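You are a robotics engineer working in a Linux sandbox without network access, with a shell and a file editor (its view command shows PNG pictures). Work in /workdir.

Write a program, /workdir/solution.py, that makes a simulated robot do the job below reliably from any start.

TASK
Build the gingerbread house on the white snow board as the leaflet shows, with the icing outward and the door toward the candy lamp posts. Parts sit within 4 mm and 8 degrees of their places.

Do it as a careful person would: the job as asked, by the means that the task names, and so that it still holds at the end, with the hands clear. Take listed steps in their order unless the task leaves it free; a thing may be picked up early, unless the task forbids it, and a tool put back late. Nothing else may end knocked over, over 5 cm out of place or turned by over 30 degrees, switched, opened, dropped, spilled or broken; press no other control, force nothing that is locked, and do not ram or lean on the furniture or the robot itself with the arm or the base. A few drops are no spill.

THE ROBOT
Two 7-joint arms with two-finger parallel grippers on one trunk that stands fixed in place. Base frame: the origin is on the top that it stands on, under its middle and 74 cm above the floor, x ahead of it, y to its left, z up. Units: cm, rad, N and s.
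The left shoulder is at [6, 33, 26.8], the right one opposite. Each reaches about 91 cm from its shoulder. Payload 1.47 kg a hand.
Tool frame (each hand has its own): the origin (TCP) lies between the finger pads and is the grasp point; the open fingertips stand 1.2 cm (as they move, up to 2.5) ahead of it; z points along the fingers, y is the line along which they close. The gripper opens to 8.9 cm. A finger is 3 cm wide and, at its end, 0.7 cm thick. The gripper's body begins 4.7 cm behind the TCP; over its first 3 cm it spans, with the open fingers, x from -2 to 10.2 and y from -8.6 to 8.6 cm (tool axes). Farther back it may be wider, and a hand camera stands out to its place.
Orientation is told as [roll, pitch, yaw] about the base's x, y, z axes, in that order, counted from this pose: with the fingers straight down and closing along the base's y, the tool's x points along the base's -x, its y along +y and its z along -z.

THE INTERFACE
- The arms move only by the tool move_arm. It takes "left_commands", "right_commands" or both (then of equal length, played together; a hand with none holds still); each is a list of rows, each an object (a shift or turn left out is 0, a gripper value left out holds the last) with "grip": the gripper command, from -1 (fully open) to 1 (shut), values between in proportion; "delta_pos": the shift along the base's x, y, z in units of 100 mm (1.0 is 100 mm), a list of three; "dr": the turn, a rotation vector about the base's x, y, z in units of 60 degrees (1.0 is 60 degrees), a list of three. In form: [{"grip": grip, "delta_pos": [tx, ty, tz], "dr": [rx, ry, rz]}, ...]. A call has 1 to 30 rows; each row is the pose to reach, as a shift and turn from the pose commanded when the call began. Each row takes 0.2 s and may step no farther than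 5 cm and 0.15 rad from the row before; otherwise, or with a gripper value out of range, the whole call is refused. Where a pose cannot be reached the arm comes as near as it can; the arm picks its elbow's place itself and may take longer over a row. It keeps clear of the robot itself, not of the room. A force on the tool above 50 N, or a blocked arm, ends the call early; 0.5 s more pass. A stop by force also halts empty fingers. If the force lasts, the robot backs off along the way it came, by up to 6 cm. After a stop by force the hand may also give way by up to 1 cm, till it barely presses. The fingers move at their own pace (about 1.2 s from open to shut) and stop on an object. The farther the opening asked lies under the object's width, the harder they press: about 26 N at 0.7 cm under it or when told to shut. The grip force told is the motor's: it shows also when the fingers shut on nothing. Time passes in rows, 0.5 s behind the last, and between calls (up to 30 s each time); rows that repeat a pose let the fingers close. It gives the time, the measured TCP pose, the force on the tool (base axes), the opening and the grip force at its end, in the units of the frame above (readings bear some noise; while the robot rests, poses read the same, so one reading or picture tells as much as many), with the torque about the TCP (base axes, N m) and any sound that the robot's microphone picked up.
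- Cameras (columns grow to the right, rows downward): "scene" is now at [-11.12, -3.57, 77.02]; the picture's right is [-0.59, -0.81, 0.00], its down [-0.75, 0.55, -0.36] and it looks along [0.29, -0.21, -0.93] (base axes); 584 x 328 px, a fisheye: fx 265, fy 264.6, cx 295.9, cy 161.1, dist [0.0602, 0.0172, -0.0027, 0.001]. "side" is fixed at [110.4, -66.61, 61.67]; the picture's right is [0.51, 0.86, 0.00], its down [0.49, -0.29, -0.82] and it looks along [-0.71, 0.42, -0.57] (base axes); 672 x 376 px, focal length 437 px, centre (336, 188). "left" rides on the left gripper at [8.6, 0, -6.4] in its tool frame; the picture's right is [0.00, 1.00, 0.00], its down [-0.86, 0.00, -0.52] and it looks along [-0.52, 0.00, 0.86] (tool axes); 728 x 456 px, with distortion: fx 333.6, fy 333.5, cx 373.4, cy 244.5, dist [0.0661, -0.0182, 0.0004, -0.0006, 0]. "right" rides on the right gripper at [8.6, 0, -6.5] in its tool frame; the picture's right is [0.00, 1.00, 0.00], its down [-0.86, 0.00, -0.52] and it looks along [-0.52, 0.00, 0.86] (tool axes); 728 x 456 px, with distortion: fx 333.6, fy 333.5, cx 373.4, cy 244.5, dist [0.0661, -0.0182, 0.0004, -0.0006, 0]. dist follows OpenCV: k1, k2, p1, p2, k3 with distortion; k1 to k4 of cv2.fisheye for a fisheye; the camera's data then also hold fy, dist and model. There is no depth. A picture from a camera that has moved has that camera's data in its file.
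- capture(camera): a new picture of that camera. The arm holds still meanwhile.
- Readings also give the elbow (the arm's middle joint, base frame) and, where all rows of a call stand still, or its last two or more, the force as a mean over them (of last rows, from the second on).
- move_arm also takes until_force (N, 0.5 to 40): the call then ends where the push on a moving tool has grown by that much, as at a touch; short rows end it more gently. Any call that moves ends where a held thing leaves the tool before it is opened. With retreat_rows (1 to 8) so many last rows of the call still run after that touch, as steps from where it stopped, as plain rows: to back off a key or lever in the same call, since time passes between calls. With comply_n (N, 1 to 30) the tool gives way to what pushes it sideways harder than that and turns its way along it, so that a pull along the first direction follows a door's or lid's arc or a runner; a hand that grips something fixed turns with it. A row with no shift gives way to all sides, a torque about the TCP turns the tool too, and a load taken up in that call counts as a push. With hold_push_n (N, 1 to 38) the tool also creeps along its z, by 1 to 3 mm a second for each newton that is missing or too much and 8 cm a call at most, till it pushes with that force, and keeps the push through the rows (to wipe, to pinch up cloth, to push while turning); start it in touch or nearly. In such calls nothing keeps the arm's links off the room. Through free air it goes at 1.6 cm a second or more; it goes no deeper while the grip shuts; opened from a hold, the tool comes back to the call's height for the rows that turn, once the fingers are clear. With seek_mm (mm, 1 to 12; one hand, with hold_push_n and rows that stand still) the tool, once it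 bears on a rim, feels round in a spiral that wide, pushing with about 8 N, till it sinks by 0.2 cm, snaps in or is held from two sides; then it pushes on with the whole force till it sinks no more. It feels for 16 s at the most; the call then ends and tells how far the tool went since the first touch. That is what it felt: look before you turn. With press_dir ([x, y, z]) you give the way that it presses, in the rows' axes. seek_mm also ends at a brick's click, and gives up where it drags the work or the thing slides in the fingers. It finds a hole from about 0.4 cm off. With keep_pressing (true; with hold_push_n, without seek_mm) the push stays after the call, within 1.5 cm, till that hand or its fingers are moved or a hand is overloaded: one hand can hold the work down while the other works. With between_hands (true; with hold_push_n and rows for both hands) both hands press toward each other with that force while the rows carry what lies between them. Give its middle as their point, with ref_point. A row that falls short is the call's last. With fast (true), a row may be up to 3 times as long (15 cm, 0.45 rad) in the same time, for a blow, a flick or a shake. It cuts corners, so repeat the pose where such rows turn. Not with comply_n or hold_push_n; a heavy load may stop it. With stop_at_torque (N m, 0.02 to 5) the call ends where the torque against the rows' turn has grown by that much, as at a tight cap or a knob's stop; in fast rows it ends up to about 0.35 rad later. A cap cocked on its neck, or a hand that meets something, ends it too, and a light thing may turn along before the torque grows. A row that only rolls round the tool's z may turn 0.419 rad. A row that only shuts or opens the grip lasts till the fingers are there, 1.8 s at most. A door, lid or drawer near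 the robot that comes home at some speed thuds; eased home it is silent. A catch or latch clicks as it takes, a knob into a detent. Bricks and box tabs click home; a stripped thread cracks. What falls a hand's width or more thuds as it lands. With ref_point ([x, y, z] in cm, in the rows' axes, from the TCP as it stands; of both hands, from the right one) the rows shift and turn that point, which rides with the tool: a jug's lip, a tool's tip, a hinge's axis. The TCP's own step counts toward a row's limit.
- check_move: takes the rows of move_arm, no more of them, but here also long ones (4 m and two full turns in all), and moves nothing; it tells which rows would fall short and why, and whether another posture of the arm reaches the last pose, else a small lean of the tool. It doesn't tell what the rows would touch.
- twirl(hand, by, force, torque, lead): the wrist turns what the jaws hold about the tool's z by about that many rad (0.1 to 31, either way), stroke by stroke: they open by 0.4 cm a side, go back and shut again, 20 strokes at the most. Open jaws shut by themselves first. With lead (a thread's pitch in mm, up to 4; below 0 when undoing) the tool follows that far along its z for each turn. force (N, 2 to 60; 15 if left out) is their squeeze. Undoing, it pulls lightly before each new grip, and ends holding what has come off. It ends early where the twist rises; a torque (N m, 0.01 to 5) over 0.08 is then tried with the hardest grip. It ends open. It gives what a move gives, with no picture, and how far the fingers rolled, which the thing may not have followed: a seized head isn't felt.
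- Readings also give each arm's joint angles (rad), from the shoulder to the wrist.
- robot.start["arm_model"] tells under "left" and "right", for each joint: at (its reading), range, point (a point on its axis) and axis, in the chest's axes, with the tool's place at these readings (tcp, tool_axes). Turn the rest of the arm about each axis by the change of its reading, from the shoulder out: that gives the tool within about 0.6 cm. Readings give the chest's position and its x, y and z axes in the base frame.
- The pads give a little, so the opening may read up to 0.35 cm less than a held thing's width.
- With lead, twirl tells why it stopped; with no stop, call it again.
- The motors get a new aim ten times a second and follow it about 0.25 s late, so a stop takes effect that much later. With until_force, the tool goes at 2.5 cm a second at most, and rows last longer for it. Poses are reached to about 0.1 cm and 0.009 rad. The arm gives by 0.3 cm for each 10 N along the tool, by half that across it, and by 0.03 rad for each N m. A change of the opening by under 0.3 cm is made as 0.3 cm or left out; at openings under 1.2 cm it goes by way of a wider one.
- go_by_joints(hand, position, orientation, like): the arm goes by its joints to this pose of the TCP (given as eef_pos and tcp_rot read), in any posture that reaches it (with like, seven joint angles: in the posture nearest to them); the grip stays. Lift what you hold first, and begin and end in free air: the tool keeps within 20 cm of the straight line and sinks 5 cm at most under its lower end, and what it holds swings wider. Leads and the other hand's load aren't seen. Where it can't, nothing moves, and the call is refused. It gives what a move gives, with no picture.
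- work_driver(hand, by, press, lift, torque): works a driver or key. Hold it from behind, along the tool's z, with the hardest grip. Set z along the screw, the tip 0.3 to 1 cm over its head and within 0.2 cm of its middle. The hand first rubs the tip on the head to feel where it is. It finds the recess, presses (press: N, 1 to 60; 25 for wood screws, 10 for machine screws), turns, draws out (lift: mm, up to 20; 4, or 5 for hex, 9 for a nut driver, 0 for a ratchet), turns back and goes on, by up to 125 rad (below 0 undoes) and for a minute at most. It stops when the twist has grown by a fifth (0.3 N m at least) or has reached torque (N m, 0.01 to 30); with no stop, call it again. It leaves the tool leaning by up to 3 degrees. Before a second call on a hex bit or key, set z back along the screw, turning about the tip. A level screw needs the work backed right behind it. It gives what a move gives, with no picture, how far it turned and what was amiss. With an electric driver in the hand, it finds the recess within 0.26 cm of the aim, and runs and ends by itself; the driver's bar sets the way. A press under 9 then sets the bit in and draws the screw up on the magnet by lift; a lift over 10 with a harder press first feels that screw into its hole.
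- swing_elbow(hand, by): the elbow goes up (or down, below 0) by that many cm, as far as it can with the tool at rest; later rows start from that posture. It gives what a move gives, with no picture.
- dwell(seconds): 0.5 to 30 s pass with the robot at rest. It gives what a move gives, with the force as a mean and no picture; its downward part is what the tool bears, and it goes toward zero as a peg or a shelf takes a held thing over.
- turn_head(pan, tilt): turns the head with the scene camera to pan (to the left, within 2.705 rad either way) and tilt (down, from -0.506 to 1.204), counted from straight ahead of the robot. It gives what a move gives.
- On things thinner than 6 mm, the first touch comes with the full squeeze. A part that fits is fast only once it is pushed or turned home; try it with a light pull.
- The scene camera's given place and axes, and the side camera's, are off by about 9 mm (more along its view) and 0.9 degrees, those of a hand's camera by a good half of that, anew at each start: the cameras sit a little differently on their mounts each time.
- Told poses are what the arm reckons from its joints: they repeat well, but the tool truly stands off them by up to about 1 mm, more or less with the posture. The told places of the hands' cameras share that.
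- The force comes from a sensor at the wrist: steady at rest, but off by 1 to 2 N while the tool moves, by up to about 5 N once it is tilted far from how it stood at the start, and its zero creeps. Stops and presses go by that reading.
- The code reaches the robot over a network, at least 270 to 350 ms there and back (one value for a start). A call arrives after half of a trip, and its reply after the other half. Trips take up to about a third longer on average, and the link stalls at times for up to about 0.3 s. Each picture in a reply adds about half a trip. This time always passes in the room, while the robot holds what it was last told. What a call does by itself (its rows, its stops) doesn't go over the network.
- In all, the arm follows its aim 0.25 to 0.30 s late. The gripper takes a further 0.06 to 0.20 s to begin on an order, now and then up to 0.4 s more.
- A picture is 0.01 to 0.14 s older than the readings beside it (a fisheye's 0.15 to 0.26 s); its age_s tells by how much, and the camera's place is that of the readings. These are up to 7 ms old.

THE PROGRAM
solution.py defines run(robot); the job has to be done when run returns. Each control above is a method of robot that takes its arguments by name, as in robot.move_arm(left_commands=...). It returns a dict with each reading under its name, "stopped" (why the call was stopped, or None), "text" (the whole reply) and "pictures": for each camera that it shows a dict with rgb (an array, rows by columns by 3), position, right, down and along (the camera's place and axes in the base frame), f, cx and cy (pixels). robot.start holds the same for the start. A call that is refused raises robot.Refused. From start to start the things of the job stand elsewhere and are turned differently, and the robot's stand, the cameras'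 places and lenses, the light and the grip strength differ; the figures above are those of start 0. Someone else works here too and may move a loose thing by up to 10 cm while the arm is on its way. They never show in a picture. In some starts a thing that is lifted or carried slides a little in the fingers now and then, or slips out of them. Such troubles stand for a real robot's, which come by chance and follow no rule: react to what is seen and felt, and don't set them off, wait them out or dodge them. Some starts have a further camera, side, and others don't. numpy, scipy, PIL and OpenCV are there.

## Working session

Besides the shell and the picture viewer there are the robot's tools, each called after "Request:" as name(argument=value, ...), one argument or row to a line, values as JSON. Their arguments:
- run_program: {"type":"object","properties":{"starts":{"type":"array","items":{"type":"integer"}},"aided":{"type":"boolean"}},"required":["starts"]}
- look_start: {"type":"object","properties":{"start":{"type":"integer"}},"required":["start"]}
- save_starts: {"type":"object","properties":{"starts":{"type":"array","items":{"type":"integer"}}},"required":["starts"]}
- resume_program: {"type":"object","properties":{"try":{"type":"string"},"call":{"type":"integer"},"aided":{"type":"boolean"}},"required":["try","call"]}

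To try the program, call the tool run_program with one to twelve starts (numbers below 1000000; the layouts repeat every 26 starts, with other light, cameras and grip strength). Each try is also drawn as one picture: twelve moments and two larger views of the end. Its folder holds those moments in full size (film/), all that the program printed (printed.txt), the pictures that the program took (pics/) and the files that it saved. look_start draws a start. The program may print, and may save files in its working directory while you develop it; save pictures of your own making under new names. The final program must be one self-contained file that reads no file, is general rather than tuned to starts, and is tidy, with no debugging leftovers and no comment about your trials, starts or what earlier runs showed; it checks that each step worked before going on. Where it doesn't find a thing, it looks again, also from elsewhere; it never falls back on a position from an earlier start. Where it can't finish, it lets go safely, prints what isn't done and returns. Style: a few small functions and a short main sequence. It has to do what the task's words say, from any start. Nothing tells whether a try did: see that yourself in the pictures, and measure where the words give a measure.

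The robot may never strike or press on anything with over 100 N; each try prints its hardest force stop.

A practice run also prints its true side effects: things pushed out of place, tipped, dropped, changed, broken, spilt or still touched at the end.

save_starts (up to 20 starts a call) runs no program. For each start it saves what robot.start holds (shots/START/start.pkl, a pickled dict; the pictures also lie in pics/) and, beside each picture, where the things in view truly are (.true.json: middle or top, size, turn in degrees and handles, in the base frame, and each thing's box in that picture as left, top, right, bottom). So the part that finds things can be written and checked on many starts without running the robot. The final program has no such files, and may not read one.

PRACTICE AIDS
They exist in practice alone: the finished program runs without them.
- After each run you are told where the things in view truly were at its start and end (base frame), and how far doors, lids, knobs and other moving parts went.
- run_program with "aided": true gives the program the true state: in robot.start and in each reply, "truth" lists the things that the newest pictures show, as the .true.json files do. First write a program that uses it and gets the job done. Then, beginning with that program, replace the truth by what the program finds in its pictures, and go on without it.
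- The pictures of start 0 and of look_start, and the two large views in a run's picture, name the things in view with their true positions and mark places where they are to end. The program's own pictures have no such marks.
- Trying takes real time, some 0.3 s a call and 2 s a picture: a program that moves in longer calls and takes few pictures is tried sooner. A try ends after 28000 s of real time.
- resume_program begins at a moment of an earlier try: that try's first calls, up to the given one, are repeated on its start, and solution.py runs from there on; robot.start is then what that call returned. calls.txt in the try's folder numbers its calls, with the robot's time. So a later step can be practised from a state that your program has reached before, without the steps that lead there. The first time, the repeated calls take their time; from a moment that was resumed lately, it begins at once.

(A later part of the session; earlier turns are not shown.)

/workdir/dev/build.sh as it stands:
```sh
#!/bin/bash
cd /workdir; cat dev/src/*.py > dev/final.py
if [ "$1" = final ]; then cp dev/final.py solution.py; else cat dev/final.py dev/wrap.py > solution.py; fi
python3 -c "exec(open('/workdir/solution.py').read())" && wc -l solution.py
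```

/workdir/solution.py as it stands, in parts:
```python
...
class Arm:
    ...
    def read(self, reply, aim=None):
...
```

```bash
cd /workdir/dev; cat src/g_site.py src/h_build.py
```

```text
# ---------------------------------------------------------------- keeping track of the things

SURVEY = [  # the point looked at, the camera's distance, yaw and pitch
    ((70, -13, 0), 40, 70, -10), ((50, -19, 0), 30, 100, -10), ((24, -18, 0), 36, 130, 0),
    ((18, -21, 0), 36, 200, -15), ((50, -19, 0), 30, 190, -15), ((42, -21, 0), 32, 260, -10),
    ((70, -15, 0), 38, 290, -15)]
FINDING_ORDER = [SIDE_WALL, SIDE_WALL, DOOR_GABLE, WINDOW_GABLE, FIR, ROOF, ROOF, STICK, LAMP, LAMP]
IN_HAND, AT_REST, STEADY = (.15, .1, .25, 1, 2.5, 1, .02), (.3, .3, .03, 0, 0, 3), (.15, .15, 0, 0, 0, .5)
JOLTS = [np.eye(4), move(z=1.2), move(z=.5) @ turn(y=5), move(z=.5) @ turn(y=-5)]  # how a part may fail to sit
SLIDES = [move(.6), move(-.6), move(y=.7), move(y=-.7)]  # a roof may also slide
LEANS = [turn(x=10), turn(x=-10)]  # and a knocked wall may lean in its groove


def viewpoint(point, distance, yaw, pitch):
    """The tool pose from which the hand camera looks at the point."""
    return move(*point) @ pointing(yaw, pitch) @ move(.52 * distance - 8.6, 0, 6.5 - .854 * distance)


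def ways_to_sit(shape, pose):
    """The pose, and those near it that a part takes when it doesn't sit right."""
    middle, others = move(*shape.middle), {ROOF: SLIDES, STICK: [], LAMP: []}.get(shape, LEANS)
    return [pose @ middle @ jolt @ inv(middle) for jolt in JOLTS] + [pose @ other for other in others]


def has_fallen(part):
    return part.shape is LAMP and part.pose[2, 2] < .8


def settle(part):
    """Rolls a round part's pose to a set way up, and tilts a lamp's to the way it must stand or lie."""
    x, y, z = part.pose[2, :3]
    if part.shape is STICK:
        part.pose = part.pose @ turn(y=np.degrees(np.arctan2(x, z)))
    elif part.shape is LAMP:
        excess = sum(angle_of(z) - rest for rest in (0, LYING) if abs(angle_of(z) - rest) < 7)
        part.pose = part.pose @ turn(z=np.degrees(np.arctan2(y, x))) @ move(z=4) @ turn(y=excess) @ move(z=-4)


class Site:
    """Where the things are, as far as the pictures have shown; built tells which part was put at which place."""

    def __init__(self):
        self.board, self.rack, self.tray = Thing(BOARD), Thing(RACK), Thing(TRAY)
        self.parts = [Thing(shape) for shape in FINDING_ORDER]
        self.fixtures, self.mount = [Thing(FIXTURES, np.eye(4))], np.eye(4)
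        self.built, self.held = {}, None

    def known(self, but=None):
        return [t for t in (self.board, self.rack, self.tray, *self.parts) if t.pose is not None and t is not but]

    def obstacles(self, but=None):
        return self.fixtures + self.known(but)

    def track(self, thing, views, spread=None, seeds=(), favour=3, **options):
        """Refits a thing where it was or at the seeds, unless it is hidden; forgets it where the pictures deny it."""
        before, others, spread = thing.pose, self.known(thing), spread or self.spread(thing)
        hits, expected = fit(thing, views, others, spread, **options)
        if expected < 20:
            thing.pose = before
        elif hits < .8 * expected and seeds:
            best_fit(thing, seeds, views, others, spread, .6 * self.least(thing), .55, favour, **options)
        elif hits < .6 * self.least(thing) * expected or not has_its_colours(thing, views, others):
            thing.pose = None
        return thing.pose is not None

    def measure_house(self, views):
        """Refits the built parts, which may have shifted or may hang askew; False if one of them is gone."""
        for part, place in self.built.items():
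            part.pose = self.board.pose @ place
        for part in [part for part in self.built if not (part.shape is SIDE_WALL and self.is_covered(part))]:
            if part.shape is STICK and abs(offset := stripes_offset(part, views, self.known(part))) > .5:
                part.pose = part.pose @ move(y=offset)
            self.track(part, views, seeds=ways_to_sit(part.shape, part.pose), favour=8)
        return all(part.pose is not None for part in self.built)

    def spread(self, thing):
        return LEVEL if thing not in self.parts else UPRIGHT if thing.shape in WALLS else LOOSE

    def least(self, thing):
        return KINDS[thing.shape].least if thing in self.parts else .4 if thing is self.board else .2

    def seeds(self, part, views):
        seeds = [pose for step in STEPS if step.shape is part.shape
                 for pose in ways_to_sit(part.shape, self.board.pose @ step.place)]
        if part.shape not in WALLS:
            seeds += loose_seeds(part.shape, views, self.known())
        elif self.rack.pose is not None:
            seeds += [self.rack.pose @ move(0, y, 1) @ turn(z=flip) for y in RACK_SLOTS for flip in (0, 180)]
        return seeds

    def find_board(self, views):
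        """Finds the board, and with it how the camera sits on the hand and where the leaflet stands."""
        for view in views:
            view.pose = view.told @ self.mount
        seeds = [*flat_seeds(BOARD, views)] + [self.board.pose] * (self.board.pose is not None)
        if not best_fit(self.board, seeds, views, self.known(self.board), LEVEL, reaches=(20, 12)):
            return False
        if not self.track(self.board, views, reaches=(16, 10, 6, 3, 3), mount_spread=(1,) * 6):
            return False
        self.mount = inv(views[0].told) @ views[0].pose
        for outline in patches(views, WHITE, .6) if len(self.fixtures) == 1 else ():
            away = outline.mean(0) - self.board.pose[:2, 3]
            if norm(away) > 18 and norm(outline.mean(0) - SHOULDER[:2]) > 25:
                corners = [(*corner + z * .5 * unit(away), z) for corner in outline for z in (0, 27)]
                self.fixtures.append(Thing(Shape((ANY, np.array(corners))), np.eye(4)))
        return True

    def search(self, views):
        """Looks for everything but the house anew, and measures the house."""
        for part in self.parts:
            part.pose = self.board.pose @ self.built[part] if part in self.built else None
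        for stand in self.rack, self.tray:
            if stand.pose is None or not self.track(stand, views):
                best_fit(stand, [*flat_seeds(stand.shape, views)], views, self.known(), LEVEL, .15)
        self.find_missing(views)
        if not self.measure_house(views):
            self.find_missing(views)

    def find_missing(self, views):
        """Finds the missing parts, walls first in their slots and then anywhere; those at their places are built."""
        missing = [part for part in self.parts if part.pose is None]
        for part in missing:
            best_fit(part, self.seeds(part, views), views, self.known(), self.spread(part), self.least(part))
        for wall in [part for shape in WALLS for part in missing if part.shape is shape and part.pose is None]:
            seeds = self.seeds(wall, views) + stray_seeds(wall.shape, views, self.known())
            best_fit(wall, seeds, views, self.known(), ASTRAY, 1.4 * self.least(wall), reaches=(20, 12, 9, 5, 3))
        found = [part for part in missing if part.pose is not None]
        for shapes in GABLES, (SIDE_WALL,):
            self.sort_by_icing([part for part in found if part.shape in shapes], views)
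        for part in found:
            self.built.pop(part, None)
            if part.pose is not None and (step := self.nearest_step(part)):
                self.built[part] = step.place if part.shape is SIDE_WALL else inv(self.board.pose) @ part.pose

    def sort_by_icing(self, walls, views):
        """Swaps and turns walls of the same outline so that their icing agrees best with the pictures."""
        def votes(poses):
            stand_ins = [Thing(wall.shape, pose) for wall, pose in zip(walls, poses)]
            things = stand_ins + [thing for thing in self.known() if thing not in walls]
            return sum(icing_votes(wall, views, [t for t in things if t is not wall]) for wall in stand_ins)

        choices = [poses for order in itertools.permutations(wall.pose for wall in walls)
                   for poses in itertools.product(*[(pose, pose @ turn(z=180)) for pose in order])]
        for wall, pose in zip(walls, max(choices, key=votes)):
            wall.pose = pose
        for wall in walls:
            self.track(wall, views)

    def misfit(self, step):
        """How far the step's place is from being filled."""
        return min((misfit(part, self.board.pose @ step.place) for part in self.parts
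                    if part.shape is step.shape and part.pose is not None and self.board.pose is not None),
                   default=np.inf)

    def nearest_step(self, part):
        """The step at whose place the part sits, well or badly; None if it lies elsewhere."""
        misfits = {misfit(part, self.board.pose @ step.place): step for step in STEPS if step.shape is part.shape}
        return misfits[min(misfits)] if min(misfits) < 4 else None

    def is_covered(self, part):
        return any(other.shape in (ROOF, STICK) and other.middle()[2] > part.middle()[2] + 1 and other.gap(part) < 1.5
                   for other in self.known(part))

    def in_the_way(self, step):
        """What lies on or against the house although it comes after the step, as far as it can be lifted off."""
        later = {other.shape for other in STEPS[STEPS.index(step):] if other.shape in (ROOF, STICK)} - {step.shape}
        return [part for part in self.known() if part.shape in later and not self.is_covered(part)
                and norm(apply(inv(self.board.pose), part.middle())[:2] - (0, 2.5)) < 14]

    def free_spots(self, part):
        """Poses at which the part has room to be set down."""
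        stand = self.board if part.shape in GABLES else self.tray
        spots = [] if stand.pose is None else [stand.pose @ spot for spot in SPOTS[part.shape]]
        return [spot for spot in spots
                if all(Thing(part.shape, spot).gap(other) > .3 for other in self.known(part) if other in self.parts)]

    def spare_parts(self, step):
        """The parts that may go to the step's place, the nearest first."""
        parts = [part for part in self.parts if part.shape is step.shape and part.pose is not None
                 and (self.nearest_step(part) or step) is step and not self.is_covered(part)]
        return sorted(parts, key=lambda part: norm(part.middle() - (self.board.pose @ step.place)[:3, 3]))


# ---------------------------------------------------------------- building

class Builder:
    """Looks, picks and puts. Of the held part, grip is the tool's pose in its frame and origin its former pose."""

    def __init__(self, robot):
        self.robot, self.arm, self.site = robot, Arm(robot), Site()
        self.kind = self.grip = self.origin = None

    def look(self):
        if self.site.held:
            self.site.held.pose = self.arm.pose @ inv(self.grip)
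        hand = Thing(gripper(round(self.arm.width, 1), with_camera=False), self.arm.pose)
        return View(self.robot.capture(camera="right")["pictures"]["right"], hand, self.site.mount)

    def room(self, pose):
        """The least gap that the hand and its load would have at this pose."""
        moving = [Thing(gripper(round(self.arm.width, 1)), pose)]
        if self.site.held:
            moving += [Thing(self.site.held.shape, up(pose, -sag) @ inv(self.grip)) for sag in (0, 2.5)]
        return min(a.gap(b) for a in moving for b in self.site.obstacles(self.site.held))

    def travel(self, goal):
        """Goes up, across at the lowest level that is clear, and down to the goal."""
        for level in np.arange(min(self.arm.aim[2, 3], goal[2, 3]), 42, 2):
            across = [reachable(up(pose, max(0, level - pose[2, 3]))) for pose in (self.arm.aim, goal)]
            if all(self.room(pose) > 2 for pose in across + path(across, 2.5, 12)):
                break
        self.arm.glide(across[0], *across, across[1], goal, step=3. if self.site.held else 4.)

    def go_home(self):
        self.travel(HOME)
        if abs(self.arm.joints[2]) > .3:
            self.arm.unwind()

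    def look_from(self, *place):
        pose = reachable(viewpoint(*place))
        while self.room(pose) < 2 and pose[2, 3] < 40:
            pose = reachable(up(pose, 2))
        self.travel(pose)
        return self.look()

    def survey(self, rounds=1):
        """Looks over the whole table so many times, from other sides, and more often while something is missing."""
        views = []
        self.arm.open_to(8.9)
        for done, shift in enumerate((0, 30, -35), 1):
            views += [self.look_from(point, distance, np.clip(yaw + shift, 60, 300), pitch)
                      for point, distance, yaw, pitch in SURVEY]
            if done >= min(rounds, 3) and self.site.find_board(views):
                self.site.search(views)
                if all(part.pose is not None for part in self.site.parts):
                    break
        self.go_home()
        if self.site.board.pose is None:
            raise Setback("the board isn't found")

    def inspect(self):
        """Measures the board and the house from three sides."""
        self.arm.open_to(8.9)
        views = [self.look_from(apply(self.site.board.pose, (0, 0, 5)), 26, yaw, 0) for yaw in (240, 150, 65)]
        if not (self.site.track(self.site.board, views) and self.site.measure_house(views)):
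            raise Setback("a part isn't where it was put")
        self.go_home()

    def holds(self):
        return abs(self.arm.width - self.kind.thickness) < .4 and self.arm.squeeze > .7

    def close_fingers(self):
        """Closes the fingers, a little more or less each time, until they hold firmly but not too hard."""
        width = self.kind.squeeze
        for _ in range(8):
            self.arm.open_to(width)
            if self.holds() and 1.5 < self.arm.squeeze < self.kind.bears:
                return
            width += .02 if self.arm.squeeze >= self.kind.bears else -.008
            self.arm.open_to(self.kind.thickness + .6)
        self.let_go()
        raise Setback("the fingers missed the part")

    def pick(self, part, kind, grip):
        """Takes the part with this grip and lifts it clear."""
        self.kind, planned, views = kind, part.pose, []
        self.travel(standoff(part.pose @ grip, 5))
        for back, step in (3, .5), (0, .2):
            views.append(self.look())
            for seen in views[-1:], views:
                part.pose = planned
                if not self.site.track(part, seen, AT_REST, pivot=move(*part.middle())) or misfit(part, planned) > 3:
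                    raise Setback("a part has moved")
            if self.arm.feel(part.pose @ grip @ move(z=-back), step) > .4:
                self.withdraw()
                raise Setback("the fingers met something")
        self.close_fingers()
        self.site.built.pop(part, None)
        self.site.held, self.grip, self.origin = part, inv(part.pose) @ self.arm.pose, part.pose
        self.arm.glide(up(self.arm.aim, 3), step=.5)

    def regard(self):
        """Checks the load, and measures it and the board under it."""
        view = self.look()
        if not self.holds():
            raise Setback("the part has slipped out")
        if not self.site.track(self.site.board, [view], STEADY):
            raise Setback("the board has moved")
        if self.site.held.shape is ROOF:
            self.measure_load(view)

    def measure_load(self, view):
        """Measures how a roof, which the camera sees well, sits in the fingers."""
        roof, tool = self.site.held, self.arm.pose
        squeezed = tool @ np.diag([1, self.arm.width / self.kind.thickness, 1, 1]) @ inv(tool)
        seeds = [squeezed @ up(tool @ turn(y=tilt), -slid) @ inv(self.grip) for tilt in (0, -8, 8) for slid in (0, .6)]
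        roof.pose = seeds[0]
        if self.site.track(roof, [view], IN_HAND, seeds, pivot=tool):
            self.grip = move(*ROOF.middle) @ inv(move(*roof.middle()) @ turn(*rotvec(roof.pose))) @ tool
        roof.pose = tool @ inv(self.grip)

    def over(self, place, height):
        """The tool's pose that holds its load this high over a place on the board."""
        return up(self.site.board.pose, height) @ place @ self.grip

    def gauge(self, place):
        """Stands the load beside its groove, which squares it and tells how far it has slid in the fingers."""
        self.arm.feel(self.over(place, self.kind.stand - .4), force=4 if self.kind is KINDS[LAMP] else self.kind.push)
        self.grip = up(self.grip, (self.arm.pose - self.over(place, self.kind.stand))[2, 3])
        self.arm.glide(self.over(place, self.kind.low), step=.4)

    def hook_in(self, place):
        """Sets one corner of a gable into the groove, slides it to the groove's end and lowers the other."""
        def tipped(along, height):
            return self.over(place @ move(along - 5.48) @ turn(y=-6) @ move(5.48), height)

        self.arm.feel(tipped(.6, 1.7), .3)
        self.arm.feel(tipped(.6, .5), force=8)
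        self.arm.feel(tipped(-.4, .5), step=.08)
        corner = self.arm.aim @ inv(self.grip) @ move(-5.48)
        self.arm.feel(corner @ turn(y=6) @ inv(corner) @ self.arm.aim, force=10)

    def lower_into(self, place):
        """Lowers the load to its place; False if it stops short of it."""
        if self.kind is GABLE_KIND:
            self.hook_in(place)
        else:
            self.arm.feel(self.over(place, self.kind.low - .1))
        seat = self.over(place, self.kind.rest)[2, 3]
        self.arm.feel(up(self.arm.aim, seat - .25 - self.arm.aim[2, 3]), force=self.kind.push)
        return self.arm.pose[2, 3] < seat + .45

    def put(self, place, entry):
        """Brings the load to its place on the board, and tries again a little aside while it doesn't go in."""
        part, kind = self.site.held, self.kind
        self.travel(reachable(self.over(place @ entry, kind.high)))
        for shift in (0, 0), (0, 0), (.28, 0), (-.28, 0), (0, .2), (0, -.2), (.55, 0), (-.55, 0):
            self.regard()
            self.arm.feel(self.over(place @ entry, kind.low), .4)
            if kind.stand:
                self.gauge(place @ entry)
            self.arm.feel(self.over(place, kind.low), .3)
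            self.regard()
            if self.lower_into(place @ aside(self.grip, *shift)):
                self.site.built[part], part.pose = place, self.site.board.pose @ place
                self.let_go()
                return
            self.arm.glide(up(self.arm.aim, kind.low), step=.5)
            self.arm.feel(self.over(place @ entry, (self.arm.aim - self.over(place, 0))[2, 3]), .3)
            self.arm.glide(reachable(up(self.arm.aim, 2)), step=1.)
        raise Setback("the part doesn't go into its place")

    def set_down(self, pose):
        """Sets the load down at this pose, away from the house."""
        part = self.site.held
        self.travel(reachable(up(pose, 4) @ self.grip))
        self.arm.feel(up(pose, -.3) @ self.grip)
        part.pose = self.arm.pose @ inv(self.grip)
        self.let_go()

    def let_go(self):
        self.arm.open_to(self.kind.opening)
        self.site.held = None
        self.withdraw()

    def withdraw(self):
        self.arm.glide(standoff(self.arm.aim), reachable(standoff(self.arm.aim, 5)), step=1.)

    def empty_hand(self):
        """Sets a held part down where it was taken, or forgets it if it has slipped out."""
        if self.site.held and self.holds():
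            self.set_down(self.origin)
        elif self.site.held:
            self.site.held.pose, self.site.held = None, None

    def take(self, part, kind, place):
        """Picks the part with a grip that suits this place; gives the plan, or None if it can't be reached."""
        settle(part)
        self.arm.open_to(kind.opening)
        if choice := plan(self.arm, part, kind, place, self.site.obstacles(part)):
            self.pick(part, kind, choice.grip)
        return choice

    def build_in(self, part, place):
        """Brings the part to this place on the board and measures the result; False if it can't be reached."""
        if choice := self.take(part, KINDS[part.shape], self.site.board.pose @ place):
            self.put(place @ choice.spin, choice.entry)
            self.inspect()
        return bool(choice)

    def set_aside(self, part, kind):
        """Brings the part to a free spot and finds it anew; False if it can't be reached."""
        for spot in self.site.free_spots(part):
            if choice := self.take(part, kind, spot):
                self.set_down(spot @ choice.spin)
                self.survey()
                return True
        return False

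    def work_on(self, step):
        if any(self.set_aside(part, KINDS[part.shape]) for part in self.site.in_the_way(step)):
            return
        if any(map(has_fallen, self.site.spare_parts(step))):
            self.survey()  # it may have rolled since it was seen
        for part in self.site.spare_parts(step):
            if not has_fallen(part) and self.build_in(part, step.place):
                return
            if part.shape in FALLEN and self.set_aside(part, FALLEN[part.shape]):
                return
        raise Setback("no part for it is within reach")

    def finish(self):
        """Empties the hand and takes it clear of the house."""
        for _ in range(3):
            with contextlib.suppress(Setback, self.robot.Refused):
                self.empty_hand()
                self.go_home()
                return


def next_step(site, tries):
    """The first step that isn't done; a part that is nearly right is set again only until the next one is begun."""
    for step, later in zip(STEPS, STEPS[1:] + STEPS[-1:]):
        fresh = tries[step.name] < 3 and (later is step or not tries[later.name])
        if site.misfit(step) > (.8 if fresh else 1):
            return step
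    return None


def run(robot):
    builder, tries, unsure = Builder(robot), Counter(), True
    builder.arm.get_ready()
    while (step := next_step(builder.site, tries)) and tries[step.name] < 8:
        try:
            if unsure:
                builder.empty_hand()
                builder.survey(tries[step.name])
                unsure = False
            else:
                tries[step.name] += 1
                builder.work_on(step)
        except (Setback, robot.Refused) as setback:
            print(f"{step.name}: {setback}")
            tries[step.name] += unsure
            unsure = True
    builder.finish()
    undone = [step.name for step in STEPS if builder.site.misfit(step) > 1]
    print("Not done: " + ", ".join(undone) if undone else "The house is built.")
```

```bash
cd /workdir/dev; ./build.sh final; cd ..; awk 'length>120{print FILENAME": "FNR": "length}' solution.py; python3 -m pyflakes solution.py 2>&1 | head; python3 - <<'E'
import ast,re,collections
src=open('/workdir/solution.py').read()
t=ast.parse(src)
names=collections.Counter(re.findall(r'[A-Za-z_]\w*',src))
defs=set()
for n in ast.walk(t):
    if isinstance(n,(ast.FunctionDef,ast.ClassDef)): defs.add(n.name)
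    if isinstance(n,ast.Name) and isinstance(n.ctx,ast.Store): defs.add(n.id)
    if isinstance(n,ast.Attribute) and isinstance(n.ctx,ast.Store): defs.add(n.attr)
print([d for d in defs if names[d]<2])
print(re.findall(r'open\(|truth|print\(',src))
E
cat dev/chk043.py; head -c 1500 dev/chk044.py; diff -r dev/src dev/src_047 && echo same
```

```text
1204 solution.py
python3.13: No module named pyflakes
['run']
['print(', 'print(']
from chk import check
# board, window, door, side, side, roof, roof, stick, lamp, lamp, fir : x y z yaw
D={
600:"48.4 -18.7 1.2 -16;50.6 -11.0 6.7 163;47.5 -21.6 6.7 -17;54.1 -17.6 4.4 74;44.2 -14.9 4.4 -106;53.0 -17.6 10.7 -16;45.1 -15.1 10.7 164;49.1 -16.3 13.1 164;43.5 -25.4 4.0 -90;48.8 -27.0 4.0 69;54.0 -27.8 4.6 -17",
601:"49.0 -19.9 1.2 3;48.5 -12.0 6.7 -176;49.2 -22.9 6.7 3;54.0 -17.1 4.4 93;43.7 -17.7 4.4 -86;53.0 -17.2 10.7 3;44.7 -17.7 10.7 -177;48.8 -17.4 13.1 -177;46.6 -27.9 4.0 31;52.2 -27.6 4.0 -16;57.4 -26.7 4.6 4",
602:"49.1 -23.0 1.2 3;48.7 -15.1 6.7 -177;49.3 -25.9 6.7 3;54.2 -20.2 4.4 93;43.9 -20.8 4.4 -87;53.1 -20.3 10.7 3;44.9 -20.6 10.7 -177;49.0 -20.5 13.1 -177;46.7 -30.9 4.0 15;52.3 -30.6 4.0 149;57.5 -29.7 4.6 3",
603:"48.1 -18.1 1.2 9;47.0 -10.2 6.7 -171;48.6 -21.0 6.7 9;52.8 -14.8 4.4 99;42.7 -16.5 4.4 -81;51.9 -14.9 10.7 9;43.7 -16.2 10.7 -171;47.8 -15.6 13.1 -171;46.6 -26.2 4.0 -49;52.1 -25.4 4.0 29;57.2 -24.0 4.6 9",
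604:"48.9 -25.3 1.2 -3;49.3 -17.3 6.7 177;48.8 -28.2 6.7 -3;43.9 -22.6 4.4 -93;54.2 -22.9 4.4 87;53.2 -22.9 10.7 -3;44.9 -22.5 10.7 177;49.1 -22.7 13.1 177;45.8 -33.0 4.0 117;51.4 -33.2 4.0 73;56.6 -32.8 4.6 -3",
605:"50.3 -18.7 1.2 -3;50.7 -10.7 6.7 177;50.2 -21.6 6.7 -3;55.6 -16.4 4.4 87;45.3 -16.1 4.4 -93;54.6 -16.3 10.7 -3;46.3 -15.9 10.7 177;50.4 -16.2 13.1 177;47.1 -26.3 4.0 -78;52.7 -26.6 4.0 -84;58.0 -26.2 4.6 -3",
606:"47.6 -19.0 1.2 -14;49.6 -11.3 6.7 166;47.0 -21.9 6.7 -14;53.3 -17.8 4.4 76;43.3 -15.4 4.4 -104;44.3 -15.6 10.7 166;52.3 -17.6 10.7 166;48.2 -16.7 13.1 166;43.1 -25.9 4.0 -105;48.5 -27.3 4.0 125;53.7 -27.9 4.6 -13",
607:"48.2 -18.9 1.2 3;47.8 -11.0 6.7 -177;48.4 -21.9 6.7 3;53.2 -16.1 4.4 93;42.9 -16.8 4.4 -87;52.2 -16.2 10.7 3;43.9 -16.5 10.7 -177;48.1 -16.4 13.1 -177;45.8 -26.9 4.0 -15;51.4 -26.6 4.0 -76;56.6 -25.7 4.6 3",
608:"49.9 -20.2 1.2 -9;51.2 -12.4 6.7 171;49.5 -23.1 6.7 -9;55.4 -18.6 4.4 81;45.3 -17.0 4.4 -99;54.4 -18.5 10.7 -9;46.2 -17.1 10.7 171;50.3 -17.8 13.1 171;45.9 -27.5 4.0 139;51.5 -28.4 4.0 174;56.7 -28.5 4.6 -10",
609:"52.0 -18.9 1.2 0;51.9 -10.9 6.7 -179;52.0 -21.9 6.7 1;57.1 -16.3 4.4 91;46.7 -16.5 4.4 -90;56.1 -16.4 10.7 1;47.8 -16.4 10.7 -179;52.0 -16.4 13.1 -179;49.2 -26.7 4.0 90;54.8 -26.7 4.0 -95;60.0 -26.1 4.6 0",
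610:"50.2 -21.2 1.2 -1;50.4 -13.2 6.7 179;50.1 -24.1 6.7 -1;55.4 -18.7 4.4 89;45.1 -18.7 4.4 -91;54.4 -18.7 10.7 -1;46.1 -18.5 10.7 179;50.3 -18.6 13.1 179;47.2 -28.9 4.0 -98;52.8 -29.1 4.0 7;58.0 -28.5 4.6 -1",
611:"47.5 -17.4 1.2 -2;47.8 -9.6 6.7 177;47.4 -20.5 6.7 -3;52.8 -15.2 4.4 88;42.5 -14.7 4.4 -92;51.7 -15.2 10.7 -2;43.5 -14.8 10.7 178;47.6 -15.0 13.1 178;44.4 -25.1 4.0 122;50.0 -25.4 4.0 -69;55.2 -25.0 4.6 -2",
}
N=['snow','window gable','door gable','side wall','side wall','gingerbread roof','gingerbread roof','stick','lamp','lamp','fir']
def go(D):
  for k,s in D.items():
    T=[dict(name=n,centre=v[:3],yaw=v[3]) for n,v in zip(N,[[float(x) for x in p.split()] for p in s.split(';')])]
    print(k,check(T))
if __name__=='__main__': go(D)
from chk043 import go
go({
612:"48.6 -19.8 1.2 -8;49.7 -11.9 6.7 172;48.1 -22.7 6.7 -8;54.0 -17.9 4.4 82;43.8 -16.7 4.4 -98;53.0 -17.8 10.7 -8;44.8 -16.7 10.7 172;48.9 -17.3 13.1 172;44.7 -27.1 4.0 23;50.2 -27.9 4.0 114;55.5 -28.0 4.6 -8",
613:"49.3 -17.2 1.2 18;46.8 -9.7 6.7 -162;50.3 -20.1 6.7 18;53.4 -13.3 4.4 109;43.7 -16.4 4.4 -72;52.4 -13.5 10.7 18;44.6 -16.2 10.7 -162;48.5 -14.9 13.1 -162;49.1 -25.5 4.0 177;54.4 -23.7 4.0 -159;59.2 -21.5 4.6 18",
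614:"48.1 -17.2 1.2 -6;48.9 -9.4 6.7 174;47.8 -20.2 6.7 -5;53.5 -15.3 4.4 85;43.2 -14.3 4.4 -95;44.3 -14.4 10.7 174;52.5 -15.0 10.7 -6;48.4 -14.8 13.1 174;44.5 -24.7 4.0 76;50.1 -25.3 4.0 130;55.4 -25.2 4.6 -5",
615:"50.6 -22.2 1.2 -1;50.7 -14.2 6.7 179;50.6 -25.2 6.7 -1;55.8 -19.8 4.4 89;45.5 -19.7 4.4 -90;54.8 -19.7 10.7 -1;46.5 -19.6 10.7 179;50.6 -19.7 13.1 179;47.7 -30.0 4.0 121;53.3 -30.0 4.0 77;58.5 -29.5 4.6 0",
616:"47.8 -19.9 1.2 7;46.8 -12.0 6.7 -173;48.2 -22.8 6.7 7;52.6 -16.8 4.4 97;42.4 -18.1 4.4 -83;51.6 -17.0 10.7 7;43.4 -17.9 10.7 -173;47.5 -17.4 13.1 -173;46.0 -28.0 4.0 32;51.5 -27.3 4.0 -19;56.7 -26.1 4.6 7",
617:"47.6 -23.8 1.2 1;47.5 -15.9 6.7 -179;47.7 -26.8 6.7 2;52.7 -21.2 4.4 91;42.4 -21.6 4.4 -89;51.7 -21.2 10.7 1;43.4 -21.4 10.7 -179;47.6 -21.3 13.1 -179;45.0 -31.7 4.0 -16;50.6 -31.6 4.0 52;55.8 -30.8 4.6 1",
618:"49.3 -20.7 1.2 2;48.9 -12.7 6.7 -177;49.4 -23.7 6.7 2;54.3 -18.1 4.4 92;44.1 -18.5 4.4 -88;53.3 -18.0 10.7 3;45.0 -18.3 10.7 -177;49.2 -18.2 13.1 -177;46.7 -28.6 4.0 137;52.4 -28.4 4.0 15;5same
```

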